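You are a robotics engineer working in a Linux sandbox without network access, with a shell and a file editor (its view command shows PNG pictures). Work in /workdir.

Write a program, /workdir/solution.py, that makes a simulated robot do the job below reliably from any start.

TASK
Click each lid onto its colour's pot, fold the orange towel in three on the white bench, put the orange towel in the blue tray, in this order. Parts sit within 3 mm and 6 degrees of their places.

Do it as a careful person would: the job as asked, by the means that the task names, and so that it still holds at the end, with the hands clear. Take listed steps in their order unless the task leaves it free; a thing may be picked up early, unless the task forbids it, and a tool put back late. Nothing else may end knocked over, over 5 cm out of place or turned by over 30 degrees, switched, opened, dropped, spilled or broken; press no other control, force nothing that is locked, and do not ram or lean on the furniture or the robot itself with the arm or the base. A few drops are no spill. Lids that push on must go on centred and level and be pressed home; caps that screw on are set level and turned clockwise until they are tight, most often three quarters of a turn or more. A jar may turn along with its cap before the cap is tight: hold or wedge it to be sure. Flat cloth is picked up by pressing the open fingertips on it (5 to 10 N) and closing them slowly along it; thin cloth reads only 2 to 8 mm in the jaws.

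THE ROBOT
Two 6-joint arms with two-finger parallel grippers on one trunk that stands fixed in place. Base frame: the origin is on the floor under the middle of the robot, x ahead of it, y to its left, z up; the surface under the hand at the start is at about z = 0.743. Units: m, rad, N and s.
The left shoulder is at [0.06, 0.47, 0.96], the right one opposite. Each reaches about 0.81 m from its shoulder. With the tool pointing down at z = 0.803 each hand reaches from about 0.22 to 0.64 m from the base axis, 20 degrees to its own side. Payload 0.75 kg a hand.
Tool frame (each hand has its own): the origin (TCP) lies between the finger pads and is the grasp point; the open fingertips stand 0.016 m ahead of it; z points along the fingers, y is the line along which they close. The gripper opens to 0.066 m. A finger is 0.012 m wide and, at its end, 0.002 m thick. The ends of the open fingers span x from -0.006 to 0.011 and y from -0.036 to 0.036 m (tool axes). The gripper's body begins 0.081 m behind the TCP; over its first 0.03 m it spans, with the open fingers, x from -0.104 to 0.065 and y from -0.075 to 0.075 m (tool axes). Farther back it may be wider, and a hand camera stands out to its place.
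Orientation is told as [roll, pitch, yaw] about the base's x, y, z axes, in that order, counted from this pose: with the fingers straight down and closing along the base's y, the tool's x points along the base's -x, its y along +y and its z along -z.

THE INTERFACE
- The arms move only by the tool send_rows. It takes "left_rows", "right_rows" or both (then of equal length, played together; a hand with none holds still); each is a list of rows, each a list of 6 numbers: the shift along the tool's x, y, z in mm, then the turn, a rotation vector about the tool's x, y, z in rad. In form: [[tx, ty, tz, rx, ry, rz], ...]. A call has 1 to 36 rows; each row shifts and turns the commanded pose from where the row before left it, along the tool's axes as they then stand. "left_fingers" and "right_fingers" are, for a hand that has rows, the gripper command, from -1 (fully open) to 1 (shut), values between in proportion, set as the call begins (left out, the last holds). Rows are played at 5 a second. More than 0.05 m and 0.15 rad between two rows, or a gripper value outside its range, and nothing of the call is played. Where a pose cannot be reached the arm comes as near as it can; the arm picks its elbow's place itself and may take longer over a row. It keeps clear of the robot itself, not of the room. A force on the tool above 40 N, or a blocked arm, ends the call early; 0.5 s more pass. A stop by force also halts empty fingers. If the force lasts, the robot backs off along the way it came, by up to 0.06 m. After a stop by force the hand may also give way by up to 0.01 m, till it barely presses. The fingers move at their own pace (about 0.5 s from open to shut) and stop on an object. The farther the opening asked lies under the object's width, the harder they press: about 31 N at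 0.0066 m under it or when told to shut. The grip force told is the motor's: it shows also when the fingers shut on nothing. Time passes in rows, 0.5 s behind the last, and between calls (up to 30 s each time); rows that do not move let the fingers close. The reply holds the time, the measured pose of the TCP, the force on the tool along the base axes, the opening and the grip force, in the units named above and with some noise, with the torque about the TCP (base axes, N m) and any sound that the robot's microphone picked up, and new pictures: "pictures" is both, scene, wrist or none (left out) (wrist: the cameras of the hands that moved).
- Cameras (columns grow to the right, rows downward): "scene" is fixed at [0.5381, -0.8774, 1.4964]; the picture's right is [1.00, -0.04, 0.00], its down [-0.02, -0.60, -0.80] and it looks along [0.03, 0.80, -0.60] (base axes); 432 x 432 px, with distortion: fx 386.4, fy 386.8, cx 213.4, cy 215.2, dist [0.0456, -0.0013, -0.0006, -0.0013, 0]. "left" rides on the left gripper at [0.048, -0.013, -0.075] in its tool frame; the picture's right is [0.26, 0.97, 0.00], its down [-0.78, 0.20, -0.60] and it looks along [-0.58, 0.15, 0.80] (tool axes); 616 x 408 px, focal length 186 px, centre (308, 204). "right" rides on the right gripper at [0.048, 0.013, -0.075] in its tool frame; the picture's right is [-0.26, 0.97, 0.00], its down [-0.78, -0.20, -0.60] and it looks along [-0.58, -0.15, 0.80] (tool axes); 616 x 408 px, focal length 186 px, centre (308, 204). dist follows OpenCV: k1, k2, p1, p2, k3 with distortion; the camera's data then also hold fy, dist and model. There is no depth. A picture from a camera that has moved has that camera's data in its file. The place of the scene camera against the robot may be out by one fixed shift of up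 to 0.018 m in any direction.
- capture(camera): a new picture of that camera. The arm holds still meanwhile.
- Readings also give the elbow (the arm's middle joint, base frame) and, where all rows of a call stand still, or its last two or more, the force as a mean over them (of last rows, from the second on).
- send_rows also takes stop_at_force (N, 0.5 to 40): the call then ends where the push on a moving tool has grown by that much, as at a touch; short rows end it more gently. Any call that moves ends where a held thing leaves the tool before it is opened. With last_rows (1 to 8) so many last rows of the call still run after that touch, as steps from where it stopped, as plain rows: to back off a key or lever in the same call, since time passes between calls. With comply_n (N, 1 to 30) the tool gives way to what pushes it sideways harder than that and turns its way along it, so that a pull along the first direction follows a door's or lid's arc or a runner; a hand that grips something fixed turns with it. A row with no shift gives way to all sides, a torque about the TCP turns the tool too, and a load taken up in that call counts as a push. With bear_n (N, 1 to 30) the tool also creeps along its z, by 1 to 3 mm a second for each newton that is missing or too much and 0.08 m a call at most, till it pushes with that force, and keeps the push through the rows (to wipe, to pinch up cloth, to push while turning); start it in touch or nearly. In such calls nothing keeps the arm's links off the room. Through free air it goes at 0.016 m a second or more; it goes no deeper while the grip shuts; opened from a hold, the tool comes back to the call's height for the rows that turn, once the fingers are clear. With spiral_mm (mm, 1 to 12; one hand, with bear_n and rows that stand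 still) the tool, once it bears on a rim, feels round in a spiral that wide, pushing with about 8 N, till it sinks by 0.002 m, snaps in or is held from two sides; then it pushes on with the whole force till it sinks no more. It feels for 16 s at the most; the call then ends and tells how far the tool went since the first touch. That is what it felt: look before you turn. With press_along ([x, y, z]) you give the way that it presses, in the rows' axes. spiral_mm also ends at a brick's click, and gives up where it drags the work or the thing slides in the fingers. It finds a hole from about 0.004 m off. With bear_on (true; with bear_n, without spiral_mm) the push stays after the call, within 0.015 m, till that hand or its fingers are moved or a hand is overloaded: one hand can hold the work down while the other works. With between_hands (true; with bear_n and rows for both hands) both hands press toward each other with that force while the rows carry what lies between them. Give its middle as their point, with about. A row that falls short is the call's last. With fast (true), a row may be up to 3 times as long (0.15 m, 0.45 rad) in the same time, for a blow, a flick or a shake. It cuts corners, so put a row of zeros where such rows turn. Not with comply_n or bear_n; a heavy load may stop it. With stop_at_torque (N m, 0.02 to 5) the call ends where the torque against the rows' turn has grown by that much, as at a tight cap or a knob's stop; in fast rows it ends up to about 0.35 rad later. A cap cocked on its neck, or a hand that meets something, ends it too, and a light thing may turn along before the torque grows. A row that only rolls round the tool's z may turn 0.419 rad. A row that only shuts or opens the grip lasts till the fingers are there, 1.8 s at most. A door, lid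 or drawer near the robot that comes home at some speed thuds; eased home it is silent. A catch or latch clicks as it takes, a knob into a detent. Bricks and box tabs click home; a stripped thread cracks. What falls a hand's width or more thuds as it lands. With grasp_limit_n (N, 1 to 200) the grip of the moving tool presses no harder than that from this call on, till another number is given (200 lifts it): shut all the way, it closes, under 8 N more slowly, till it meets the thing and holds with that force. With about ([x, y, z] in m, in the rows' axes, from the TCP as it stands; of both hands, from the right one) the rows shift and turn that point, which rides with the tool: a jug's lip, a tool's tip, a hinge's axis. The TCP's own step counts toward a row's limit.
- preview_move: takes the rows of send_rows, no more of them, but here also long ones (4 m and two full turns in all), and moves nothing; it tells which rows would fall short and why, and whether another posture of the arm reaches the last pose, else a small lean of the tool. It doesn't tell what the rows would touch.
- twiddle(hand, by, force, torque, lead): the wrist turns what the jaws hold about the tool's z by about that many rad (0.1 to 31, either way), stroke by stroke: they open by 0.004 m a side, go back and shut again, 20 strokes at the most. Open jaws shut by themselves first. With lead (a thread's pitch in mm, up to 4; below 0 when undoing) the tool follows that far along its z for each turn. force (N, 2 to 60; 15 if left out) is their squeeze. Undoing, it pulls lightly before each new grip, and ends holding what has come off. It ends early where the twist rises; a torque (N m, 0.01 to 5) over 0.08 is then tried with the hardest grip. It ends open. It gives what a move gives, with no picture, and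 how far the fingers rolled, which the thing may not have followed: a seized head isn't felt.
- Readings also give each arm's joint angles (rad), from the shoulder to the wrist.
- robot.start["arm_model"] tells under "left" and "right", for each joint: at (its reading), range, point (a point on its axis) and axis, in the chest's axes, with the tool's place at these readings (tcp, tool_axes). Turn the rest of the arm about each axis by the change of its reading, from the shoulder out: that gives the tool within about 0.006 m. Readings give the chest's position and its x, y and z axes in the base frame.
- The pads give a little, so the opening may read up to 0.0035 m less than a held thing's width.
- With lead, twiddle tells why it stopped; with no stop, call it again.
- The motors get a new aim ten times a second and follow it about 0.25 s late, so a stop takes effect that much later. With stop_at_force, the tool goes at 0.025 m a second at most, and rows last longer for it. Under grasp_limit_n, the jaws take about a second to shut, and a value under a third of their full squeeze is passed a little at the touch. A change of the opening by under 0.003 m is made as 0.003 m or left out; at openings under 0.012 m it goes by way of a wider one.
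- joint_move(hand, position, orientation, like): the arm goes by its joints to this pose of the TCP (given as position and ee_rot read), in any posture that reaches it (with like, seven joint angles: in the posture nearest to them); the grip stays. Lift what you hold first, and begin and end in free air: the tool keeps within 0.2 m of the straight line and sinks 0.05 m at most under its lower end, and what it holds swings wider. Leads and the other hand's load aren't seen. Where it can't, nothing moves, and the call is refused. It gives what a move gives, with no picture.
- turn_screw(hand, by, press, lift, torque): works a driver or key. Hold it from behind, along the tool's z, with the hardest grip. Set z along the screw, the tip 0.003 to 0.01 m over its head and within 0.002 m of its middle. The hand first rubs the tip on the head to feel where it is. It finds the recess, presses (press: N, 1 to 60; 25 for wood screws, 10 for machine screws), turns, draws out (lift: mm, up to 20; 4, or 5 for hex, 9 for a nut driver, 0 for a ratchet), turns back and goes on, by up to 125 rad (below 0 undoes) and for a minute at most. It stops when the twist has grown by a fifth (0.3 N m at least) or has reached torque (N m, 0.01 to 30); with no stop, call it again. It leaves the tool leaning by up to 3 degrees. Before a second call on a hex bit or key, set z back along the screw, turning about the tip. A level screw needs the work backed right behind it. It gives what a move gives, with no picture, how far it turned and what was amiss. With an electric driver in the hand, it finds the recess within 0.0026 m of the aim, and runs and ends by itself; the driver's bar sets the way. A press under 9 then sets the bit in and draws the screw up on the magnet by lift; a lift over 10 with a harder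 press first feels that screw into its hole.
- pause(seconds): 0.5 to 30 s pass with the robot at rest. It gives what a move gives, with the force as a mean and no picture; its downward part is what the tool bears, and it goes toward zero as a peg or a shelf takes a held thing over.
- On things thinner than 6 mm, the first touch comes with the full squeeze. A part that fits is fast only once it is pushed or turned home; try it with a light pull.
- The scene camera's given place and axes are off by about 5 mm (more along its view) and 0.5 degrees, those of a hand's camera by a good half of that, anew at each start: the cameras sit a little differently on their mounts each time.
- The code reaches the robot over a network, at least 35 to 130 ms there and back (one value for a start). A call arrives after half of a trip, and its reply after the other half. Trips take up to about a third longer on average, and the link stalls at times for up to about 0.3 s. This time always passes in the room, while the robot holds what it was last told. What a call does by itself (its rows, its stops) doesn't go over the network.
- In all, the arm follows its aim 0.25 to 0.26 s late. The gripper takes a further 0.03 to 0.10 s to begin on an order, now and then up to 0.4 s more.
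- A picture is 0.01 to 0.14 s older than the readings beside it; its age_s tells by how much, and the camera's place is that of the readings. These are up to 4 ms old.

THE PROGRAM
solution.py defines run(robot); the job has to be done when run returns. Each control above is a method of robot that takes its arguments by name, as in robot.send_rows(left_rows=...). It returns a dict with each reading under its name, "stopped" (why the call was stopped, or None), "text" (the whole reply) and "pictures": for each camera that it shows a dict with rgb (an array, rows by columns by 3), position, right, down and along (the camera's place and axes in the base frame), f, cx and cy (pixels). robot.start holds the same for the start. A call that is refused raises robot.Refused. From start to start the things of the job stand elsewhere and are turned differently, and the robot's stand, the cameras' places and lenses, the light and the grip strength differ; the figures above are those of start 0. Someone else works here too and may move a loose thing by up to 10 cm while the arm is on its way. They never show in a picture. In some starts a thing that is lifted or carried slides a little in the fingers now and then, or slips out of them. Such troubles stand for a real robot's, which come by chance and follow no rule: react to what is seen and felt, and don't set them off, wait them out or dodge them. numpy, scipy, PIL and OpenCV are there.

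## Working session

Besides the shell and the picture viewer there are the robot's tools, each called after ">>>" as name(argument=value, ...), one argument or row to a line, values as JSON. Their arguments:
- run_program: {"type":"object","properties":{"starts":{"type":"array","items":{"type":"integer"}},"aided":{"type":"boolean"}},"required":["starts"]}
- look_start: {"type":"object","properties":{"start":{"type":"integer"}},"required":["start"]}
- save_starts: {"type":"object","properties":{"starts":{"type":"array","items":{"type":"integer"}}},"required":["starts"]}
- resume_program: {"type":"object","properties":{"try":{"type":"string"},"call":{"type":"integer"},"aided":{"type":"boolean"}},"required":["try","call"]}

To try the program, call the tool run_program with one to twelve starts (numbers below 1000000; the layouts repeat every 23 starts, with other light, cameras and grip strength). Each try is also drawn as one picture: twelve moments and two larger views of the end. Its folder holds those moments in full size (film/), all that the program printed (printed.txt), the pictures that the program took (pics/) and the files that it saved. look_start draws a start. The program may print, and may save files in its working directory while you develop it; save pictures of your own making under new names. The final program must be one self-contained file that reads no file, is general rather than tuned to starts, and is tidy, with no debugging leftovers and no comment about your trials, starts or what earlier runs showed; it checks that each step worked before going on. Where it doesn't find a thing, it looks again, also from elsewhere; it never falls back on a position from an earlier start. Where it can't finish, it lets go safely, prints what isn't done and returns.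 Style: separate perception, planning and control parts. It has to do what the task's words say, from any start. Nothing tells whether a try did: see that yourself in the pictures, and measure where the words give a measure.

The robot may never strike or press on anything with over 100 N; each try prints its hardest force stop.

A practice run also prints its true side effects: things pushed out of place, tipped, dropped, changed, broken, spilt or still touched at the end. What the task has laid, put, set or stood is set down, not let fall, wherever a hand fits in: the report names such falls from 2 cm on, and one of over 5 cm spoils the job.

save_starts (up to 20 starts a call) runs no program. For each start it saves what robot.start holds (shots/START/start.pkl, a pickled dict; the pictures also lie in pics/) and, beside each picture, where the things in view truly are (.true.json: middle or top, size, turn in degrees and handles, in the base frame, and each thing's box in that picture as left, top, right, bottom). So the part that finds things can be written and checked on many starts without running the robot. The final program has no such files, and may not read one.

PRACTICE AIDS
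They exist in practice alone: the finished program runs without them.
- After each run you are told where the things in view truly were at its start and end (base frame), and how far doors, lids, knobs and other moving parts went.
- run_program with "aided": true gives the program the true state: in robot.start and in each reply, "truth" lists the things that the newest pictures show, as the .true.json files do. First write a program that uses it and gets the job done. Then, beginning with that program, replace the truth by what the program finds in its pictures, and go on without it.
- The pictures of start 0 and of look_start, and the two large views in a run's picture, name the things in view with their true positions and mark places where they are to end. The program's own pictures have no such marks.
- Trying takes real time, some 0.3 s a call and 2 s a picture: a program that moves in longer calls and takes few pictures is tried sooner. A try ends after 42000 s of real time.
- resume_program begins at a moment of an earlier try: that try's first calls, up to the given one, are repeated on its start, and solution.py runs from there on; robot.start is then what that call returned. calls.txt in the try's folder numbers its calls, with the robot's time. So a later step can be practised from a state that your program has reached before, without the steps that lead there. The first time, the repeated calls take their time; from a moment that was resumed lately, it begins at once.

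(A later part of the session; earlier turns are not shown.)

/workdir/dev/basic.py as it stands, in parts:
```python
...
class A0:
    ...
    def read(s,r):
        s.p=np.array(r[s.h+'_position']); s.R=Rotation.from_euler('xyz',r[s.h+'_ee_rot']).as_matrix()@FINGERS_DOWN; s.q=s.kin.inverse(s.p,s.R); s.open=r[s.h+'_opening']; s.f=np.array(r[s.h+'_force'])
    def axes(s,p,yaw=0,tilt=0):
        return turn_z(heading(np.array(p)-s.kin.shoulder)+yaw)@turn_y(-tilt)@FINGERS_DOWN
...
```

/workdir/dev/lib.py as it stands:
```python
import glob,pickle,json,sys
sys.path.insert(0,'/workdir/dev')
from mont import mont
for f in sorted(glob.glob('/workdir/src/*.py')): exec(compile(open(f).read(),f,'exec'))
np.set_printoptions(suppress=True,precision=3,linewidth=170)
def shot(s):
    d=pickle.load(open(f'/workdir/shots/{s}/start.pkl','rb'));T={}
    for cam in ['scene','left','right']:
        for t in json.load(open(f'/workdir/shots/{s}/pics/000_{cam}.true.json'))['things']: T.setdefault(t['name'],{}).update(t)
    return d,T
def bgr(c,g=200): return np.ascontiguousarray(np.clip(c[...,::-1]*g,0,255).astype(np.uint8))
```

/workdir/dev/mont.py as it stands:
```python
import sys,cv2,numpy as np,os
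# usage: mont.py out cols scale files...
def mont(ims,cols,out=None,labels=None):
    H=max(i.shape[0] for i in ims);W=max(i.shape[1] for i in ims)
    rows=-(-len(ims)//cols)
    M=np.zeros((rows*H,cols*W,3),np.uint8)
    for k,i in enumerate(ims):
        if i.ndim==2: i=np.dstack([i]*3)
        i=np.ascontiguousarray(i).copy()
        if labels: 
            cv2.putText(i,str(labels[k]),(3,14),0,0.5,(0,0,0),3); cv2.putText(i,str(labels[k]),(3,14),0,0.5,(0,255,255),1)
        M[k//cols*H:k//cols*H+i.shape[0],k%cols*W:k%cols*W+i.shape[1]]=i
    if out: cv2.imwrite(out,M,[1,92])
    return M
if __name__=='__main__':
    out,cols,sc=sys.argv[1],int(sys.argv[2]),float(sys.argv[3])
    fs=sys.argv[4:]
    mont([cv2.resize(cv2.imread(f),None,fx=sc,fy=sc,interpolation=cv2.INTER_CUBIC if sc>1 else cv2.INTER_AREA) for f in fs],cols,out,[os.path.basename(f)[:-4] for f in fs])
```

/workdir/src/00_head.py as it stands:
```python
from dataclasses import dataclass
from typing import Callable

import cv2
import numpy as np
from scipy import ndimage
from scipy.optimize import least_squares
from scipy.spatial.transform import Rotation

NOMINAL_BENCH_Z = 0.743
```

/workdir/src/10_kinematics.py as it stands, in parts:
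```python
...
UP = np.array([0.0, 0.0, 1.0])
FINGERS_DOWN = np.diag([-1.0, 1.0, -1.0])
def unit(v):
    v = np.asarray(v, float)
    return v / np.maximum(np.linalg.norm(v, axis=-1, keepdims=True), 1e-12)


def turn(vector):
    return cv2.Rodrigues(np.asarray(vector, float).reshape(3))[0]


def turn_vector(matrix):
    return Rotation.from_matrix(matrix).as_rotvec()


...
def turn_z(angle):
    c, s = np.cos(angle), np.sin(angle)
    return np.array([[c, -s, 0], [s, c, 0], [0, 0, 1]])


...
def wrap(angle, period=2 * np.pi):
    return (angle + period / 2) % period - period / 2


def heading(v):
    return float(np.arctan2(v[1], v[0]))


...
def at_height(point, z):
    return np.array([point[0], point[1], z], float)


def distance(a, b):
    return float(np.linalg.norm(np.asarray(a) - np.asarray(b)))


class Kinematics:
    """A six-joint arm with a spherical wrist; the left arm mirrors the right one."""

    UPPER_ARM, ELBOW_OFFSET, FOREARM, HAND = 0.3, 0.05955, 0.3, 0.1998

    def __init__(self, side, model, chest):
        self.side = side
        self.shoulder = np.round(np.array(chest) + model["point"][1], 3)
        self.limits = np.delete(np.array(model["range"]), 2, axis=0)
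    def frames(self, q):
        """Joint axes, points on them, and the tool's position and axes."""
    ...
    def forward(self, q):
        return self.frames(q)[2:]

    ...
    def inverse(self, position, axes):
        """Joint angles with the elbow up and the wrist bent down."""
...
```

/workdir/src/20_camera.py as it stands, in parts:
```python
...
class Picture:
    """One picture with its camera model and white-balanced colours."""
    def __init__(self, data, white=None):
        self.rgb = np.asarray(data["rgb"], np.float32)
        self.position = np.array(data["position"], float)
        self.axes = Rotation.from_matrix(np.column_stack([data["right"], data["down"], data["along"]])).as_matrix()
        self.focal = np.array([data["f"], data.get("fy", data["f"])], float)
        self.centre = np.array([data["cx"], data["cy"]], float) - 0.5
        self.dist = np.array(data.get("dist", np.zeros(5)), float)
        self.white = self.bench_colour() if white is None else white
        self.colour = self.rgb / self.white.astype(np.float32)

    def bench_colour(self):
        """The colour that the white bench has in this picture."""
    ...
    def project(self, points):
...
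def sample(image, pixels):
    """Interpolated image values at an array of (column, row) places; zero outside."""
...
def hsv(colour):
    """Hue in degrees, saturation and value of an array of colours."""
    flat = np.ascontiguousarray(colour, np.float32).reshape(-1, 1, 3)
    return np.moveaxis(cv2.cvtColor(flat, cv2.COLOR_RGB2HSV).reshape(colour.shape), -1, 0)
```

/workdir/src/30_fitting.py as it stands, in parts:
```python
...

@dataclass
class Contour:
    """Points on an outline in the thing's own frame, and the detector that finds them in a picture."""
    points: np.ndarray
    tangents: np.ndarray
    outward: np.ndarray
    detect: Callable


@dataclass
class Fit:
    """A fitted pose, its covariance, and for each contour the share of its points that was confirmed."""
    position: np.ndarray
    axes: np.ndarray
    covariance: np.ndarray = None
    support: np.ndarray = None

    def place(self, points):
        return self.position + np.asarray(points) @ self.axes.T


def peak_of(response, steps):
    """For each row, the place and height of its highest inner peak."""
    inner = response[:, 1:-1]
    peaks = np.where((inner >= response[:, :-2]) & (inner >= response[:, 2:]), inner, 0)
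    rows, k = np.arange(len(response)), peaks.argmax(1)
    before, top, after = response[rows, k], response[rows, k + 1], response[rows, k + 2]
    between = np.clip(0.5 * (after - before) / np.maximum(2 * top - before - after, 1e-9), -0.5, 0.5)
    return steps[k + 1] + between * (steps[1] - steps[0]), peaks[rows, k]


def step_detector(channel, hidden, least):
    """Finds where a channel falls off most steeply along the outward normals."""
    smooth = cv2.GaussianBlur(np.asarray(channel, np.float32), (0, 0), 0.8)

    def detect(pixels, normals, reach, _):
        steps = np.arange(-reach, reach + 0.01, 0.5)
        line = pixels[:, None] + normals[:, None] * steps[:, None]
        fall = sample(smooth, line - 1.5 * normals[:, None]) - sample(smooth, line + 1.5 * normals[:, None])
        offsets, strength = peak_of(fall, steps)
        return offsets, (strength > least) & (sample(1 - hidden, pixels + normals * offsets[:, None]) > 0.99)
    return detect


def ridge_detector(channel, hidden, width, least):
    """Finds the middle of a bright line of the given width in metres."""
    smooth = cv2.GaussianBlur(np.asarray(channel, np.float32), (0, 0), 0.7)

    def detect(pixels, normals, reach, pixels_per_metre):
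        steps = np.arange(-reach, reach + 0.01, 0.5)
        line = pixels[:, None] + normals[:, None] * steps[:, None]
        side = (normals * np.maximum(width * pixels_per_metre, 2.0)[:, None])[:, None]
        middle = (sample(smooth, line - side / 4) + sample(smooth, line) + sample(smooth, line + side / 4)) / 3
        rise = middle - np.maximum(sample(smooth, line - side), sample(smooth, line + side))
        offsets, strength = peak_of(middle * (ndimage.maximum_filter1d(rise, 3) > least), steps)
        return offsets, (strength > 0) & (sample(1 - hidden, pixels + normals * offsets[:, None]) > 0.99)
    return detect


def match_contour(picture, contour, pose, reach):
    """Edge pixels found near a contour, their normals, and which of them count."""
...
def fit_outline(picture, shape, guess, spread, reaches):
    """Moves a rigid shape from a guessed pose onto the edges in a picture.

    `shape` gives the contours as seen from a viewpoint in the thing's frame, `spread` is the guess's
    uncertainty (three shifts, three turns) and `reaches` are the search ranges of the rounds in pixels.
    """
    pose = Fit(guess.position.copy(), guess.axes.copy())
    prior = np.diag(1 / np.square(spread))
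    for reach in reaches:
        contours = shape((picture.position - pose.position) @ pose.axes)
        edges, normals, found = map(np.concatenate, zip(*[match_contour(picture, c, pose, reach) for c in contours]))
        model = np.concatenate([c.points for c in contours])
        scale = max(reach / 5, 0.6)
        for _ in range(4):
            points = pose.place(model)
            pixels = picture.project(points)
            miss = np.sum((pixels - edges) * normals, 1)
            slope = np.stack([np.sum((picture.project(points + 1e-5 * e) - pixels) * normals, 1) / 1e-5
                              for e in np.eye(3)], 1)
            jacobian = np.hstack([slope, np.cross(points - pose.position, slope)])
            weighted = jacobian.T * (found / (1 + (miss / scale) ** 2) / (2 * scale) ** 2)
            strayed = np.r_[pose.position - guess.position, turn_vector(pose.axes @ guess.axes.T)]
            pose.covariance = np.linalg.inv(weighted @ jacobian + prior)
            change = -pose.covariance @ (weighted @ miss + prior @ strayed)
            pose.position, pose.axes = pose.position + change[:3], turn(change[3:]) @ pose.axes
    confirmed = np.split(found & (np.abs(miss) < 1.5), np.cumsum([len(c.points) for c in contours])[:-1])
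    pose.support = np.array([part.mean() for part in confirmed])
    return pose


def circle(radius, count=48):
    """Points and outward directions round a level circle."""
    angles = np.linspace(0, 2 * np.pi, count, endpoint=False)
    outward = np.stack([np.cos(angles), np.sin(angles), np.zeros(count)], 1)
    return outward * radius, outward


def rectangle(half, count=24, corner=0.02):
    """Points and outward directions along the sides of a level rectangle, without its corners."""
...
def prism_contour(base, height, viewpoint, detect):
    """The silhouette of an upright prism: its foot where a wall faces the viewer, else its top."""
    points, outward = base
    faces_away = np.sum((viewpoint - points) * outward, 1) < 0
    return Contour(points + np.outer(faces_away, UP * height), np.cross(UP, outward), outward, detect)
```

```bash
cd /workdir
python3 - <<'E'
s=open('src/20_camera.py').read()
s=s.replace('''        self.colour = self.rgb / self.white.astype(np.float32)
''','''        self.colour = self.rgb / self.white.astype(np.float32)
        self.hidden = np.zeros(self.rgb.shape[:2], np.float32)
''')
s+='''def has_hue(colour, name, least_saturation=0.3, least_value=0.2):
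    hue, saturation, value = hsv(colour)
    middle, width = HUES[name]
    return (np.abs(wrap(hue - middle, 360)) < width) & (saturation > least_saturation) & (value > least_value)


def chroma(colour, name):
    """How much of a hue each pixel holds; zero on anything grey, lit or in shade."""
    pure = cv2.cvtColor(np.float32([[[HUES[name][0] % 360, 1, 1]]]), cv2.COLOR_HSV2RGB)[0, 0]
    return colour @ unit(pure - pure.mean()).astype(np.float32)


def disc(radius):
    return cv2.getStructuringElement(cv2.MORPH_ELLIPSE, (2 * int(round(radius)) + 1,) * 2)


def morph(mask, operation, radius):
    return cv2.morphologyEx(mask.astype(np.uint8), operation, disc(radius)) > 0


def regions(mask, least_area=1):
    """The connected parts of a mask, largest first."""
    count, labels, stats, _ = cv2.connectedComponentsWithStats(mask.astype(np.uint8))
    order = sorted(range(1, count), key=lambda k: -stats[k, cv2.CC_STAT_AREA])
    return [labels == k for k in order if stats[k, cv2.CC_STAT_AREA] >= least_area]


class TopView:
    """A picture redrawn from straight above for things at one height; columns run along x, rows along y."""

    def __init__(self, picture, z, low=(0.15, -0.7), high=(1.0, 1.05), cell=0.002):
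        self.low, self.cell, self.z = np.array(low, float), cell, z
        x, y = np.meshgrid(*[a + cell * np.arange(round((b - a) / cell)) for a, b in zip(low, high)])
        self.grid = np.stack([x, y], -1)
        pixels = picture.project(np.stack([x, y, np.full_like(x, z)], -1))
        self.colour = sample(picture.colour, pixels)
        self.seen = sample(1 - picture.hidden, pixels) > 0.99

    def place(self, cells):
        return self.low + np.asarray(cells, float) * self.cell

    def cells(self, places):
        return (np.asarray(places, float)[..., :2] - self.low) / self.cell

    def at(self, image, places):
        return sample(np.asarray(image, np.float32), self.cells(places))


'''
open('src/20_camera.py','w').write(s)
E
cat >> src/00_head.py <<'E'
HUES = {"red": (-3, 17), "orange": (27, 12), "yellow": (51, 12), "green": (132, 28), "blue": (224, 22),
        "purple": (292, 28)}
LID_COLOURS = ("red", "yellow", "green", "blue", "purple")

LID_RADIUS, LID_HEIGHT = 0.0245, 0.016
POT_RIM_RADIUS, POT_RIM_WIDTH, POT_HEIGHT = 0.02093, 0.002, 0.054
POT_SPOTS = 0.057 * np.array([[0, 0, 0], [1, 1, 0], [-1, 1, 0], [-1, -1, 0], [1, -1, 0]])
SEATED_LID_TOP = 0.057
BLOCK_HALF, BLOCK_THICKNESS = np.array([0.085, 0.085]), 0.016
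TRAY_HALF, TRAY_HEIGHT, TRAY_FLOOR = np.array([0.185, 0.105]), 0.035, 0.004


E
cat > src/40_things.py <<'E'
# ======================================================================================
# Perception: the fingers, the tray, the pot block and the lids
# ======================================================================================

FINGER_EDGES = (((-0.002, 0.0331, 0.012), (-0.0186, 0.0368, -0.045), (-1, -1, 0)),
                ((0.0015, 0.0328, 0.016), (0.0075, 0.0328, 0.016), (0, -1, 1)),
                ((0.0095, 0.0355, 0.013), (0.0172, 0.0469, -0.02), (1, 0, 0)))
FINGER_BODY = np.array([(-0.001, 0, 0.016), (0.009, 0, 0.016), (0.009, 0.002, 0.016), (0.023, 0.022, -0.044),
                        (0.023, 0.003, -0.044), (-0.024, 0.004, -0.064), (0.024, 0.003, -0.066),
                        (0.025, 0.05, -0.066), (-0.024, 0.05, -0.066)])


def find_camera_mount(picture):
    """The hand camera's true pose in the tool frame, from the open fingers in a picture given in that frame."""
    detect = step_detector(-np.minimum(picture.colour.max(-1), 0.7), picture.hidden, 0.08)
    contours = [Contour(np.linspace(a, b, 14) * side, np.tile(unit(np.subtract(b, a)) * side, (14, 1)),
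                        np.tile(unit(outward) * side, (14, 1)), detect)
                for a, b, outward in FINGER_EDGES for side in ([1, 1, 1], [1, -1, 1])]
    fit = fit_outline(picture, lambda _: contours, Fit(np.zeros(3), np.eye(3)), [0.004] * 3 + [0.004] * 3,
                      (30, 20, 10, 5, 3))
    if fit.support.mean() < 0.75:
        return None
    return (picture.position - fit.position) @ fit.axes, fit.axes.T @ picture.axes


def finger_mask(picture, tool, opening):
    """The pixels that the hand's own fingers cover."""
    mask = np.zeros(picture.rgb.shape[:2], np.uint8)
    for side in ([1, 1, 1], [1, -1, 1]):
        pixels = picture.project(tool.place((FINGER_BODY + [0, opening / 2, 0]) * side))
        cv2.fillConvexPoly(mask, cv2.convexHull(np.clip(pixels, -2e4, 2e4).round().astype(np.int32)), 1)
    dark = cv2.blur(picture.colour, (3, 3)).max(-1) < 0.45
    return morph(morph(mask, cv2.MORPH_DILATE, 2) & dark | (mask > 0), cv2.MORPH_DILATE, 3).astype(np.float32)


def spot_tray(picture, bench_z):
    """A rough pose of the tray, if the picture shows nearly all of it."""
    view = TopView(picture, bench_z + TRAY_HEIGHT / 2, cell=0.003)
    blue = morph(has_hue(view.colour, "blue", 0.35, 0.3), cv2.MORPH_OPEN, 2)
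    for region in regions(blue, 2 * TRAY_HALF.prod() / view.cell ** 2):
        centre, sides, angle = cv2.minAreaRect(view.grid[region].astype(np.float32))
        if np.allclose(sorted(sides), 2 * TRAY_HALF[::-1], atol=0.07):
            return Fit(at_height(centre, bench_z), turn_z(wrap(np.radians(angle + 90 * (sides[0] < sides[1])), np.pi)))
    return None


def fit_tray(picture, guess, spread):
    detect = step_detector(np.minimum(chroma(picture.colour, "blue"), 0.3), picture.hidden, 0.08)
    base = rectangle(TRAY_HALF)
    fit = fit_outline(picture, lambda viewpoint: [prism_contour(base, TRAY_HEIGHT, viewpoint, detect)],
                      guess, spread, search_reaches(picture, guess, spread))
    return fit if fit.support[0] > 0.4 else None


def search_reaches(picture, guess, spread, most=45):
    """Search ranges in pixels that narrow from the guess's uncertainty to the edge's own blur."""
    first = np.clip(2 * spread[0] * picture.focal[0] / distance(guess.position, picture.position), 5, most)
    return np.geomspace(first, 2.5, 6)


def spot_block(picture, bench_z):
    """A rough pose of the block: five coloured spots in their pattern with dark wood between them."""
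    tops, wood = (TopView(picture, bench_z + height, cell=0.004) for height in (POT_HEIGHT - 0.006, BLOCK_THICKNESS))
    coloured = np.max([cv2.blur((has_hue(tops.colour, name, 0.5, 0.3) & tops.seen).astype(np.float32), (7, 7))
                       for name in LID_COLOURS], axis=0)
    coloured = np.where(tops.seen, coloured, 0.35).astype(np.float32)
    dark = cv2.blur(np.where(wood.seen, wood.colour.max(-1) < 0.65, 0.4).astype(np.float32), (5, 5))
    gaps = (POT_SPOTS[1:] + np.roll(POT_SPOTS[1:], 1, axis=0)) * 0.55
    best = (0.0, None)
    for yaw in np.radians(np.arange(0, 90, 5)):
        score = sum(weight * np.roll(layer, -np.round(turn_z(yaw) @ spot / tops.cell).astype(int)[1::-1], (0, 1))
                    for layer, spots, weight in ((coloured, POT_SPOTS, 0.12), (dark, gaps, 0.1)) for spot in spots)
        if score.max() > best[0]:
            centre = tops.grid[np.unravel_index(score.argmax(), score.shape)]
            best = (score.max(), Fit(at_height(centre, bench_z), turn_z(yaw)))
    return best[1] if best[0] > 0.63 else None


def block_shape(picture, lids, ignored=()):
    """The block's outline and, for each pot, its white rim or the top of the lid named in `lids`."""
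    value = picture.colour.min(-1)
    vivid = morph(np.ptp(picture.colour, axis=-1) > 0.3, cv2.MORPH_DILATE, 3)
    edge = step_detector(-np.minimum(value, 0.7), np.maximum(picture.hidden, vivid), 0.12)
    rim = ridge_detector(value, picture.hidden, POT_RIM_WIDTH, 0.07)
    tops = {pot: step_detector(chroma(picture.colour, name), picture.hidden, 0.08) for pot, name in lids.items()}

    def shape(viewpoint):
        contours = []
        for pot, spot in enumerate(POT_SPOTS):
            if pot in tops:
                points, outward = circle(LID_RADIUS - 0.0004)
                points = points + at_height(spot, SEATED_LID_TOP)
                far = np.sum((viewpoint - points) * outward, 1) < 0
                contours.append(Contour(points[far], np.cross(UP, outward[far]), outward[far], tops[pot]))
            else:
                points, outward = circle(POT_RIM_RADIUS)
                contours.append(Contour(points + at_height(spot, POT_HEIGHT), np.cross(UP, outward), outward, rim))
        contours.append(prism_contour(rectangle(BLOCK_HALF, 16, 0.006), BLOCK_THICKNESS, viewpoint, edge))
        return [contour for pot, contour in enumerate(contours) if pot not in ignored]
    return shape


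def pot_colours(picture, block):
    """For each lid colour, how much of each pot's mouth shows that colour."""
    mouth = np.concatenate([circle(radius, 16)[0] for radius in (0.004, 0.009, 0.014)])
    pixels = picture.project(block.place(POT_SPOTS[:, None] + mouth + UP * (POT_HEIGHT - 0.004)))
    colour, seen = sample(picture.colour, pixels), sample(1 - picture.hidden, pixels)
    return np.array([(has_hue(colour, name) * seen).mean(1) for name in LID_COLOURS])


def spot_lid(picture, bench_z, name, block):
    """A rough place of a lid that lies loose on the bench."""
    view = TopView(picture, bench_z + LID_HEIGHT * 0.6)
    mask = morph(has_hue(view.colour, name, 0.25, 0.3) & view.seen, cv2.MORPH_OPEN, 5)
    full = np.pi * (LID_RADIUS / view.cell) ** 2
    best = (0.0, None)
    for region in regions(mask, 0.45 * full):
        places = view.grid[region]
        centre = at_height(places.mean(0), bench_z)
        if len(places) > 2.4 * full or np.ptp(places, axis=0).max() > 0.095 or hides(picture, block, centre + UP * 0.01):
            continue
        around = view.at(view.colour, centre + circle(0.045)[0])
        on_white = np.mean((around.min(-1) > 0.45) & (hsv(around)[1] < 0.22))
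        score = on_white * min(len(places) / full, 1) * chroma(view.colour[region], name).mean()
        if on_white > 0.25 and score > best[0]:
            best = (score, centre)
    return best[1]


def hides(picture, block, point):
    """Whether the block with its pots stands between the camera and a point."""
    if block is None:
        return False
    solids = [at_height(BLOCK_HALF, 0) * np.sign(POT_SPOTS[1:])]
    solids += [np.concatenate([circle(LID_RADIUS, 12)[0] + at_height(spot, z) for z in (0.01, 0.065)])
               for spot in POT_SPOTS]
    pixel = tuple(map(float, picture.project(point)))
    return any(cv2.pointPolygonTest(cv2.convexHull(picture.project(block.place(solid)).astype(np.float32)), pixel,
                                    False) >= 0 for solid in solids)


def fit_lid(picture, name, guess, spread):
    """The pose of a lid, by the middle of its underside."""
    detect = step_detector(chroma(picture.colour, name), picture.hidden, 0.06)
    base = circle(LID_RADIUS - 0.0004, 64)
    fit = fit_outline(picture, lambda viewpoint: [prism_contour(base, LID_HEIGHT, viewpoint, detect)],
                      guess, spread, search_reaches(picture, guess, spread, 16))
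    return fit if fit.support[0] > 0.3 else None


E
cat > dev/t_spot.py <<'E'
from lib import *
import time
for s in range(23):
    d,T=shot(s); z=T['blue tray']['foot_top_z'][0]
    P=Picture(d['pictures']['scene']); t0=time.time()
    tr=spot_tray(P,z); tf=fit_tray(P,tr,[.02,.02,1e-4,1e-4,1e-4,.1]); b=spot_block(P,z)
    e=lambda p,n:None if p is None else ((p[:2]-T[n]['centre'][:2])*1000).round().astype(int)
    print(s,'tray',e(tr.position,'blue tray'),e(tf.position,'blue tray'),tf.support.round(2),'%.1f'%wrap(np.degrees(heading(tf.axes[:,0]))-T['blue tray']['yaw'],90),'block',b and e(b.position,'paint pot block'),b and round(wrap(np.degrees(heading(b.axes[:,0]))-T['paint pot block']['yaw'],90)),b and pot_colours(P,b).argmax(1),*[e(spot_lid(P,z,n,b),n+' pot lid') for n in LID_COLOURS],'%.1fs'%(time.time()-t0))
E
cd dev; python3 t_spot.py
```

```text
0 tray [-10 -10] [-8 -7] [0.76] -0.3 block [ -31 -791] -15 [0 0 0 0 0] [ -5 -15] [  1 -13] [ -4 -14] [ -7 -26] [ -5 -15] 0.3s
1 tray [-13   0] [-7  0] [0.75] 0.2 block [-209 -841] -30 [0 0 0 0 0] [-13  10] [-14   6] [-13  17] [-14  13] [-10  14] 0.2s
2 tray [ 6 11] [ 8 12] [0.97] -0.1 block [10 19] 1 [3 2 4 0 1] [10  9] [10  9] [10  9] [10 11] [10 10] 0.2s
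3 tray [-12 -10] [-11  -3] [0.75] 0.2 block [-6 -9] 0 [3 2 4 0 1] [ -7 -14] [ -6 -14] [ -7 -12] [ -8 -10] [ -9 -10] 0.2s
4 tray [-14  11] [-13  13] [0.89] 0.1 block [-14   9] 4 [1 4 2 0 3] [-14   7] [-13   7] [-14   8] [-15   6] [-15  11] 0.2s
5 tray [-2  2] [0 3] [0.99] 0.1 block [-2  3] -1 [1 4 2 0 3] [-2  2] [-3  0] [-3  2] [-3  5] [-1  1] 0.2s
6 tray [17  3] [15  4] [1.] 0.3 block [16 10] 2 [3 2 4 0 1] [14  2] None [14  2] [14  5] [13  4] 0.2s
7 tray [  2 -15] [  4 -11] [0.74] -0.5 block [  9 -21] -1 [2 1 3 0 4] [  8 -25] [  7 -18] [  9 -26] [ 20 -32] [  6 -20] 0.2s
8 tray [-1  9] [ 0 11] [1.] 0.5 block [ 1 17] 0 [2 1 3 0 4] [-2 13] [-3 16] [-3 18] [-6 -1] [-3 22] 0.2s
9 tray [-6 21] [-4 21] [1.] -0.3 block [-1 36] -2 [1 4 2 0 3] [ 0 26] [-1 31] [-3 36] [-3 29] [-1 31] 0.2s
10 tray [ 2 18] [ 5 22] [0.77] -0.8 block [ -56 -629] -11 [0 0 0 0 0] [ 8 12] [ 8 15] [10 12] [ 8 17] [ 9 18] 0.2s
11 tray [-16  10] [-12  11] [0.76] 0.2 block [-135 -835] -37 [0 0 0 0 0] [-12   2] [-13   3] [-12  -3] [-12   1] [-12   0] 0.2s
12 tray [4 4] [4 4] [1.] 0.7 block [-4 13] 3 [4 3 1 0 2] [1 4] [2 2] [-1  4] [-2  4] [1 3] 0.2s
13 tray [ 0 -7] [ 1 -3] [0.75] -0.1 block [ 2 -3] 0 [1 4 2 0 3] [  2 -12] [  5 -14] [ 4 -1] [  3 -12] [ 5 -9] 0.3s
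14 tray [17  1] [17  4] [0.75] -0.7 block [17 -4] 2 [1 4 2 0 3] [19 -7] [19 -2] [ 21 -10] [20 -6] [20 -5] 0.3s
15 tray [-20  -2] [-19  -4] [1.] 0.8 block [-19   3] -2 [3 2 4 0 1] [-19  -2] [-17  -1] [-21   2] [-22   2] [-18   0] 0.3s
16 tray [-19   6] [-17  11] [0.74] 0.4 block [-111 -668] 18 [0 0 0 0 0] [-16  -2] [-16  -1] [-17  -4] [-18  -2] [-17   1] 0.3s
17 tray [-13  14] [-11  17] [0.75] 0.2 block [-324 -749] 15 [0 0 0 0 0] [-9 14] [-12  15] [-14  15] None [-13  20] 0.2s
18 tray [  2 -20] [  4 -17] [0.75] 0.3 block [-168 -849] -1 [0 0 0 0 0] [  6 -33] [  4 -31] [  3 -28] [  4 -35] [  4 -32] 0.2s
19 tray [-17   5] [-16   6] [0.76] -0.2 block None None None [-15   8] [-17   8] [-15   4] [-17  11] [-14  11] 0.2s
20 tray [-11  -1] [-9 -3] [1.] 0.6 block [-11   0] 1 [3 2 4 0 1] [-10  -5] [ 6 -9] [-10  -6] [-10  -7] [-9 -7] 0.2s
21 tray [-11  15] [-9 19] [0.72] 0.1 block [  46 -750] -14 [0 0 0 0 0] [-9 15] [-11  16] [-10  20] [-14  17] [-13  18] 0.2s
22 tray [-24  17] [-22  21] [0.75] 0.3 block [   4 -791] 20 [0 0 0 0 0] [-25  14] [-27  14] [-29  15] [-29  17] [-22  19] 0.2s
```

```bash
cd /workdir && python3 - <<'E'
s=open('src/40_things.py').read()
a=s.index('def spot_block');b=s.index('def block_shape')
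s=s[:a]+'''def spot_block(picture, bench_z):
    """A rough pose of the block: the five colours in the pots' pattern, on dark wood."""
    view = TopView(picture, bench_z + POT_HEIGHT - 0.008, cell=0.004)
    layers = np.stack([cv2.blur((has_hue(view.colour, name, 0.42, 0.28) & view.seen).astype(np.float32), (7, 7))
                       for name in LID_COLOURS], -1)
    layers = np.maximum(np.sqrt(np.abs(layers)), 0.3 * ~view.seen[..., None])
    wood = cv2.blur(((view.colour.max(-1) < 0.6) & view.seen).astype(np.float32), (35, 35))
    best = (0.0, None)
    for yaw in np.radians(np.arange(0, 90, 5)):
        shifts = np.round(POT_SPOTS @ turn_z(yaw).T / view.cell).astype(int)
        at_spots = np.stack([np.roll(layers, -shift[1::-1], (0, 1)) for shift in shifts])
        score = np.minimum(at_spots.max(0).mean(-1), at_spots.max(-1).mean(0)) * np.minimum(0.5 + 2 * wood, 1)
        if score.max() > best[0]:
            centre = view.grid[np.unravel_index(score.argmax(), score.shape)]
            best = (score.max(), Fit(at_height(centre, bench_z), turn_z(yaw)))
    return best[1] if best[0] > 0.55 else None


'''+s[b:]
open('src/40_things.py','w').write(s)
E
cd dev; python3 t_spot.py | cut -d'k' -f2 | cut -c1-32 | paste - - - -
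cat > t_geo.py <<'E'
from lib import *
import lib
# mean signed edge offsets (mm) for top / foot parts of tray, lids, block
def stats(P,c,f,reach=3):
    e,n,ok=match_contour(P,c,f,reach); X=f.place(c.points); px=P.project(X)
    g=lambda d:((P.project(X+1e-3*d)-px)*n).sum(1)
    return np.c_[((e-px)*n).sum(1),g(c.outward@f.axes.T),g(UP),c.points[:,2]>1e-3][ok]
def solve(name,S):
    S=np.concatenate(S)
    for top in(0,1):
        m=S[:,3]==top; x=least_squares(lambda x:S[m,1:3]@x-S[m,0],[0,0],loss='cauchy',f_scale=.5); print(name,'top' if top else 'foot',m.sum(),'d_out,d_z',x.x,np.median(abs(x.fun)))
S=[];ims=[];SL=[]
for s in range(23):
    d,T=shot(s); z=T['blue tray']['foot_top_z'][0]
    P=Picture(d['pictures']['right']); tool=Fit(np.array(d['right_position']),Rotation.from_euler('xyz',d['right_ee_rot']).as_matrix()@FINGERS_DOWN)
    P.position=(P.position-tool.position)@tool.axes;P.axes=tool.axes.T@P.axes
    p,A=find_camera_mount(P);P.position=tool.place(p);P.axes=tool.axes@A
    P.hidden=finger_mask(P,tool,.066)
    t=T['blue tray'];g=Fit(at_height(t['centre'],z),turn_z(np.radians(t['yaw']+90)))
    f=fit_tray(P,g,[.04,.04,.03,.07,.07,.07])
    print(s,f and f.support.round(2),f and np.degrees(turn_vector(f.axes@g.axes.T)).round(1),end='; ')
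    if f:
        c=prism_contour(rectangle(TRAY_HALF),TRAY_HEIGHT,(P.position-f.position)@f.axes,step_detector(np.minimum(chroma(P.colour,"blue"),.3),P.hidden,.08)); S.append(stats(P,c,f))
    if s in(0,9):
        im=bgr(P.colour); im[P.hidden>0,1]+=40; im=cv2.resize(im,None,fx=1.5,fy=1.5)
        for q in P.project(f.place(c.points)): cv2.circle(im,tuple(np.round(q*1.5+.25).astype(int)),1,(0,0,255),-1)
        ims.append(im)
solve('\ntray',S); mont(ims,2,'/workdir/view/a.jpg')
E
python3 t_geo.py
```

```text
 [ -7 -55] 0 [3 2 4 0 1] [ -5 -1	 [-9 35] 0 [1 4 2 0 3] [-13  10]	 [10 15] 1 [3 2 4 0 1] [10  9] [	 [-6 -9] 0 [3 2 4 0 1] [ -7 -14]
 [-14  13] 4 [1 4 2 0 3] [-14   	 [-2  7] -1 [1 4 2 0 3] [-2  2] 	 [16 10] 2 [3 2 4 0 1] [14  2] N	 [  9 -17] -1 [2 1 3 0 4] [  8 -
 [ 1 21] 0 [2 1 3 0 4] [-2 13] [	 [-1 36] -2 [1 4 2 0 3] [ 0 26] 	 [ 8 19] -1 [2 1 3 0 4] [ 8 12] 	 None None None [-12   2] [-13  
 [ 0 13] 3 [4 3 1 0 2] [1 4] [2 	 [ 2 -7] 0 [1 4 2 0 3] [  2 -12]	 [21  0] 2 [1 4 2 0 3] [19 -7] [	 [-19   7] 3 [3 2 4 0 1] [-19  -
 [-19   8] -2 [4 3 1 0 2] [-16  	 [-12  23] 0 [2 1 3 0 4] [-9 14]	 [  0 -25] -1 [2 1 3 0 4] [  6 -	 [-13  12] -3 [4 3 1 0 2] [-15  
 [-11   0] 1 [3 2 4 0 1] [-10  -	 [-14  26] 1 [4 3 1 0 2] [-9 15]	 None None None [-25  14] [-27  	
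0 [0.72] [ 7.9  3.3 -0.1]; 1 [0.61] [-0.1 -0.4  0.7]; 2 [0.65] [ 3.9 -1.4 -0.2]; 3 [0.61] [7.2 5.2 3.4]; 4 [0.52] [ 3.4  1.8 -3.3]; 5 [0.55] [ 5.5 -0.6  2.4]; 6 [0.56] [ 3.4 -3.1  3.8]; 7 [0.73] [ 5.6 -0.7 -0.1]; 8 [0.75] [ 2.7 -3.2 -1.8]; 9 [0.47] [-2.9 -2.2 -1.7]; 10 [0.41] [ 1.3 -1.9 -2.4]; 11 [0.44] [ 4.  -0.1  3.9]; 12 [0.53] [ 4.3 -3.9  2.1]; 13 [0.7] [ 5.8  0.9 -1.4]; 14 [0.45] [4.8 3.1 1.5]; 15 [0.62] [ 3.7 -2.4 -1.3]; 16 [0.53] [ 2.  -0.1 -2.8]; 17 [0.56] [ 6.8 -0.3 -1.1]; 18 [0.59] [5.8 0.3 2.8]; 19 [0.65] [ 2.6 -1.1  5.4]; 20 [0.54] [ 3.1  2.7 -0.6]; 21 None None; 22 [0.92] [-1.4  1.  -3.2]; 
tray foot 504 d_out,d_z [0.026 0.23 ] 0.14466694456621176

tray top 772 d_out,d_z [ 0.022 -0.058] 0.0964242655199737
```

View /workdir/view/a.jpg

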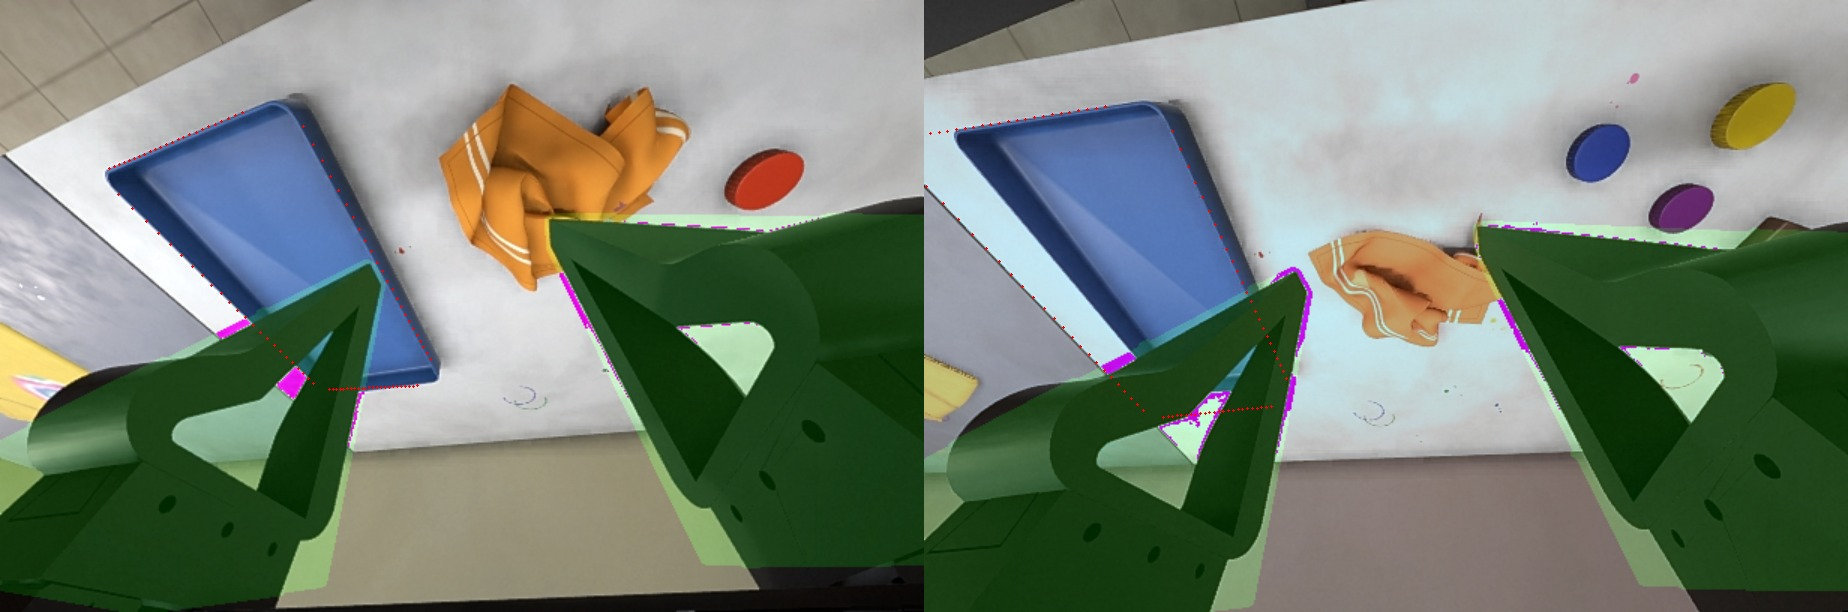

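```bash
cd /workdir && cat > dev/ed.py <<'E'
def sub(f,a,b,n=1):
    f='/workdir/src/'+f if not f.startswith('/') else f
    import glob; f=glob.glob(f+'*')[0]
    s=open(f).read(); assert s.count(a)>=1 and (n==0 or s.count(a)==n),(f,a[:60],s.count(a)); open(f,'w').write(s.replace(a,b))
def cut(f,a,b,new):
    "replace from marker a up to (not including) marker b"
    import glob; f=glob.glob('/workdir/src/'+f+'*')[0]
    s=open(f).read(); i=s.index(a); j=s.index(b,i+1) if b else len(s); open(f,'w').write(s[:i]+new+s[j:])
E
cd dev; python3 - <<'E'
from ed import *
sub('20','self.colour = self.rgb / self.white.astype(np.float32)','self.colour = np.minimum(self.rgb / self.white, 255 / self.white.max()).astype(np.float32)')
cut('20','def chroma','def disc','''def purity(colour, name):
    """How purely each pixel shows a hue, whatever its brightness; zero on anything grey."""
    pure = cv2.cvtColor(np.float32([[[HUES[name][0] % 360, 1, 1]]]), cv2.COLOR_HSV2RGB)[0, 0]
    return np.maximum(colour @ unit(pure - pure.mean()).astype(np.float32) / (colour.max(-1) + 0.1), 0)


''')
cut('30','def step_detector','def ridge_detector','''def step_detector(picture, channel, least, hidden=None):
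    """Finds where a channel falls off most steeply outward, and there the place where the two colours mix evenly."""
    smooth = cv2.GaussianBlur(np.asarray(channel, np.float32), (0, 0), 0.8)
    clear = 1 - (picture.hidden if hidden is None else np.maximum(picture.hidden, hidden))

    def detect(pixels, normals, reach, _):
        steps = np.arange(-reach, reach + 0.01, 0.5)
        line = pixels[:, None] + normals[:, None] * steps[:, None]
        fall = sample(smooth, line - 1.5 * normals[:, None]) - sample(smooth, line + 1.5 * normals[:, None])
        offsets, strength = peak_of(fall, steps)
        edges = pixels + normals * offsets[:, None]
        profile = sample(picture.colour, edges[:, None] + normals[:, None] * np.linspace(-2.25, 2.25, 10)[:, None])
        profile = profile - profile[:, -1:]
        inside = np.sum(profile * profile[:, :1], -1) / (np.sum(profile[:, :1] ** 2, -1) + 1e-6)
        offsets = offsets + np.clip(0.5 * np.clip(inside, 0, 1).sum(1) - 2.5, -1, 1)
        return offsets, (strength > least) & (sample(clear, edges) > 0.99)
    return detect


''')
sub('40','step_detector(-np.minimum(picture.colour.max(-1), 0.7), picture.hidden, 0.08)','step_detector(picture, -np.minimum(picture.colour.max(-1), 0.7), 0.08)')
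sub('40','step_detector(np.minimum(chroma(picture.colour, "blue"), 0.3), picture.hidden, 0.08)','step_detector(picture, np.clip(purity(picture.colour, "blue"), 0.1, 0.28), 0.08)')
sub('40','step_detector(-np.minimum(value, 0.7), np.maximum(picture.hidden, vivid), 0.12)','step_detector(picture, -np.minimum(value, 0.7), 0.12, vivid)')
sub('40','step_detector(chroma(picture.colour, name), picture.hidden, 0.08)','step_detector(picture, purity(picture.colour, name), 0.1)')
sub('40','step_detector(chroma(picture.colour, name), picture.hidden, 0.06)','step_detector(picture, purity(picture.colour, name), 0.08)')
sub('40','chroma(view.colour[region], name)','purity(view.colour[region], name)')
sub('40','> 0.55 else','> 0.47 else')
sub('40','''    dark = cv2.blur(picture.colour, (3, 3)).max(-1) < 0.45
    return morph(morph(mask, cv2.MORPH_DILATE, 2) & dark | (mask > 0), cv2.MORPH_DILATE, 3).astype(np.float32)''','''    return morph(mask, cv2.MORPH_DILATE, 3).astype(np.float32)''')
sub('/workdir/dev/t_geo.py','step_detector(np.minimum(chroma(P.colour,"blue"),.3),P.hidden,.08)','step_detector(P,np.clip(purity(P.colour,"blue"),.1,.28),.08)')
E
python3 t_geo.py; python3 t_spot.py | cut -d'k' -f2 | cut -c1-28 | sed -n '12p;23p'
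cat > /workdir/src/60_control.py <<'E'
# ======================================================================================
# Control: the two soft arms
# ======================================================================================

class Arm:
    """One arm: its readings, its last goal and command, and what has been learnt about its errors.

    The joints sag and stick, so a command has to lead the goal by an amount that depends on the posture and
    on the way each joint is turning. `offsets` are the true joint angles less the read ones.
    """

    SAG = np.array([0.0, 0.042, 0.028, 0.06, 0.06, 0.0])
    STICK = np.array([0.0035, 0.0, 0.002, 0.003, 0.004, 0.0035])
    STICK_UNDER_LOAD = np.array([0.0, 0.03, 0.027, 0.0, 0.0, 0.0])

    def __init__(self, name, start):
        self.name = name
        self.kinematics = Kinematics(1 if name == "left" else -1, start["arm_model"][name], start["chest position"])
        self.offsets = np.zeros(6)
        self.sense = np.zeros(6)
        self.trim = np.zeros((2, 6))
        self.read(start)
        self.goal = self.pose
        self.command = Pose(*self.kinematics.forward(self.joints + 0.7 * self.lead(self.joints)))
        self.mount = None
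        self.white = None

    def read(self, reply):
        axes = Rotation.from_euler("xyz", reply[self.name + "_ee_rot"]).as_matrix() @ FINGERS_DOWN
        self.reading = Pose(np.array(reply[self.name + "_position"]), axes)
        self.joints = self.kinematics.inverse(*self.reading)
        self.force = np.array(reply.get(self.name + "_mean force", reply[self.name + "_force"]))
        self.opening = reply[self.name + "_opening"]

    @property
    def pose(self):
        """Where the tool truly is, as far as the calibration tells."""
        return Pose(*self.kinematics.forward(self.joints + self.offsets))

    def recalibrate(self, offsets):
        joints = self.kinematics.inverse(*self.goal) - self.offsets
        self.offsets = offsets
        self.goal = Pose(*self.kinematics.forward(joints + offsets))

    def lead(self, joints):
        axes, points, _, tool = self.kinematics.frames(joints)
        lever = -np.cross(axes, points[3] + tool @ [0.02, 0, 0.07] - points)[:, 2]
        trim = self.trim.mean(0) + self.sense * (self.trim[1] - self.trim[0]) / 2
        return self.sense * (self.STICK + self.STICK_UNDER_LOAD * np.abs(lever)) - self.SAG * lever + trim

    def row_to(self, goal):
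        """The row that takes the command on to where it holds the tool at the next goal."""
        joints = self.kinematics.inverse(*goal)
        self.sense = np.clip(self.sense + wrap(joints - self.kinematics.inverse(*self.goal)) / 0.0008, -1, 1)
        command = Pose(*self.kinematics.forward(joints - self.offsets + self.lead(joints)))
        step = self.command.relative(command)
        self.goal, self.command = goal, command
        return [float(v) for v in np.r_[1000 * step.position, turn_vector(step.axes)]]

    def learn(self, gain):
        """After a move through free air: what each joint fell short is added to its lead in that sense."""
        short = np.clip(wrap(self.kinematics.inverse(*self.goal) - self.offsets - self.joints), -0.015, 0.015)
        share = 0.65 + 0.35 * np.stack([-self.sense, self.sense])
        self.trim = np.clip(self.trim + gain * share * short, -0.04, 0.04)


class Rig:
    """Moves the arms along paths, works the fingers and takes calibrated pictures."""

    FULL_OPENING = 0.066

    def __init__(self, robot):
        self.robot = robot
        self.left, self.right = Arm("left", robot.start), Arm("right", robot.start)
        self.arms = (self.left, self.right)
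        self.scene_white = None
        self.heard = ""

    def move(self, paths, speed=0.19, opening=None, rest=0, free=True, **options):
        """Takes each arm through its poses, all in step and easing in and out. False if it was stopped."""
        goals = timed_goals({arm: [arm.goal] + list(poses) for arm, poses in paths.items()}, speed)
        if opening is not None:
            options.update({arm.name + "_fingers": 1 - 2 * opening / self.FULL_OPENING for arm in paths})
        count = len(next(iter(goals.values())))
        self.heard = ""
        for first in range(0, count + rest, 36):
            steps = np.minimum(np.arange(first, min(first + 36, count + rest)), count - 1)
            rows = {arm.name + "_rows": [arm.row_to(poses[k]) for k in steps] for arm, poses in goals.items()}
            reply = self.robot.send_rows(**rows, **options)
            self.heard += reply["text"]
            for arm in self.arms:
                arm.read(reply)
            if reply["stopped"]:
                for arm in paths:
                    arm.goal, arm.command = arm.pose, arm.reading
                return False
        if free:
            for arm in paths:
                arm.learn(0.9 if count < 4 else 0.4)
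        return True

    def go(self, arm, *poses, **options):
        return self.move({arm: poses}, **options)

    def settle(self, arm, goal, tolerance, tries=4):
        """Goes to a pose in free air and corrects what the joints leave over."""
        for attempt in range(tries):
            if attempt or distance(arm.pose.position, goal.position) < 0.01:
                arm.goal = arm.pose
            self.go(arm, goal)
            if np.linalg.norm((arm.pose.position - goal.position) * [1, 1, 0.4]) < tolerance:
                break

    def grip(self, arms, opening, rest=1, **options):
        return self.move({arm: [arm.goal] for arm in arms}, opening=opening, rest=rest, free=False, **options)

    def scene_picture(self):
        picture = Picture(self.robot.capture(camera="scene")["pictures"]["scene"], self.scene_white)
        self.scene_white = picture.white
        return picture

    def hand_picture(self, arm):
        picture = Picture(self.robot.capture(camera=arm.name)["pictures"][arm.name], arm.white)
        if arm.mount is None:
            arm.white = picture.white
            picture.position, picture.axes = arm.reading.relative(Pose(picture.position, picture.axes))
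            arm.mount = find_camera_mount(picture)
        picture.position, picture.axes = arm.pose.carry(arm.mount)
        picture.hidden = finger_mask(picture, arm.pose, arm.opening)
        return picture


def timed_goals(paths, speed):
    """Samples paths with equally many poses at five goals a second, with a gentle start and end."""
    lengths = np.max([[max(distance(a.position, b.position), 0.33 * np.linalg.norm(turn_vector(a.axes.T @ b.axes)), 1e-6)
                       for a, b in zip(poses, poses[1:])] for poses in paths.values()], axis=0)
    marks = np.r_[0, np.cumsum(lengths)]
    for count in itertools.count(1):
        k = np.arange(count)
        steps = np.minimum(np.minimum(0.015 * (k + 1), 0.003 * 2.6 ** np.minimum(k[::-1], 9)), speed / 5)
        if steps.sum() >= marks[-1]:
            break
    where = np.interp(np.cumsum(steps) / steps.sum() * marks[-1], marks, np.arange(len(marks)))
    legs = np.minimum(where.astype(int), len(lengths) - 1)
    return {arm: [poses[k].toward(poses[k + 1], w - k) for k, w in zip(legs, where)] for arm, poses in paths.items()}


E
python3 - <<'E'
from ed import *
sub('00','from dataclasses','import itertools\nfrom dataclasses')
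sub('10','class Kinematics:','''@dataclass
class Pose:
    position: np.ndarray
    axes: np.ndarray

    def __iter__(self):
        return iter((self.position, self.axes))

    def place(self, points):
        return self.position + np.asarray(points) @ self.axes.T

    def local(self, points):
        return (np.asarray(points) - self.position) @ self.axes

    def carry(self, inner):
        return Pose(self.place(inner.position), self.axes @ inner.axes)

    def relative(self, other):
        return Pose(self.local(other.position), self.axes.T @ other.axes)

    def shifted(self, shift):
        return Pose(self.position + shift, self.axes)

    def raised(self, height):
        return self.shifted(UP * height)

    def toward(self, other, share):
        return Pose(self.position + share * (other.position - self.position),
                    self.axes @ turn(share * turn_vector(self.axes.T @ other.axes)))


class Kinematics:''')
open('/workdir/src/10_kinematics.py','a').write('\n\n')
cut('30','class Fit:','def peak_of','''class Fit(Pose):
    """A fitted pose, its covariance, and for each contour the share of its points that was confirmed."""
    covariance: np.ndarray = None
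    support: np.ndarray = None


''')
sub('30','shape((picture.position - pose.position) @ pose.axes)','shape(pose.local(picture.position))')
sub('40','''    if fit.support.mean() < 0.75:
        return None
    return (picture.position - fit.position) @ fit.axes, fit.axes.T @ picture.axes''','''    told = Pose(picture.position, picture.axes)
    return fit.relative(told) if fit.support.mean() > 0.7 else told''')
sub('40','Fit(','Pose(',0)
E
```

```text
0 [0.78] [3.7 2.  0.6]; 1 [0.7] [ 0.5 -1.7  0.5]; 2 [0.67] [ 0.4 -2.2  0. ]; 3 [0.69] [3.5 4.6 3.9]; 4 [0.59] [ 2.5  1.6 -3.2]; 5 [0.61] [ 1.9 -0.8  2.2]; 6 [0.59] [ 0.3 -2.7  2.9]; 7 [0.74] [ 2.4 -1.1  0.1]; 8 [0.75] [ 0.2 -3.4 -2. ]; 9 [0.57] [ 0.8 -2.6 -2. ]; 10 [0.55] [-0.5 -2.9 -2.1]; 11 [0.53] [ 1.2 -0.1  4.5]; 12 [0.56] [ 1.1 -3.4  1.3]; 13 [0.74] [ 3.3  0.5 -1.2]; 14 [0.51] [1.3 3.1 1.1]; 15 [0.64] [ 0.9 -2.6 -1.5]; 16 [0.54] [ 0.8 -0.3 -2.6]; 17 [0.68] [ 2.9 -0.5 -0.6]; 18 [0.67] [ 1.2 -0.7  3.1]; 19 [0.7] [-2.1 -2.2  5.5]; 20 [0.6] [ 2.7  2.3 -0.4]; 21 [0.59] [ 1.9  1.3 -3. ]; 22 [0.92] [-1.1  0.6 -3.2]; 
tray foot 573 d_out,d_z [0.022 0.066] 0.14789226919514323

tray top 863 d_out,d_z [ 0.002 -0.012] 0.0871170400722739
 [-111 -107] 3 [4 1 2 0 0] [
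 [-24 -27] 0 [1 4 2 0 3] [-2
```

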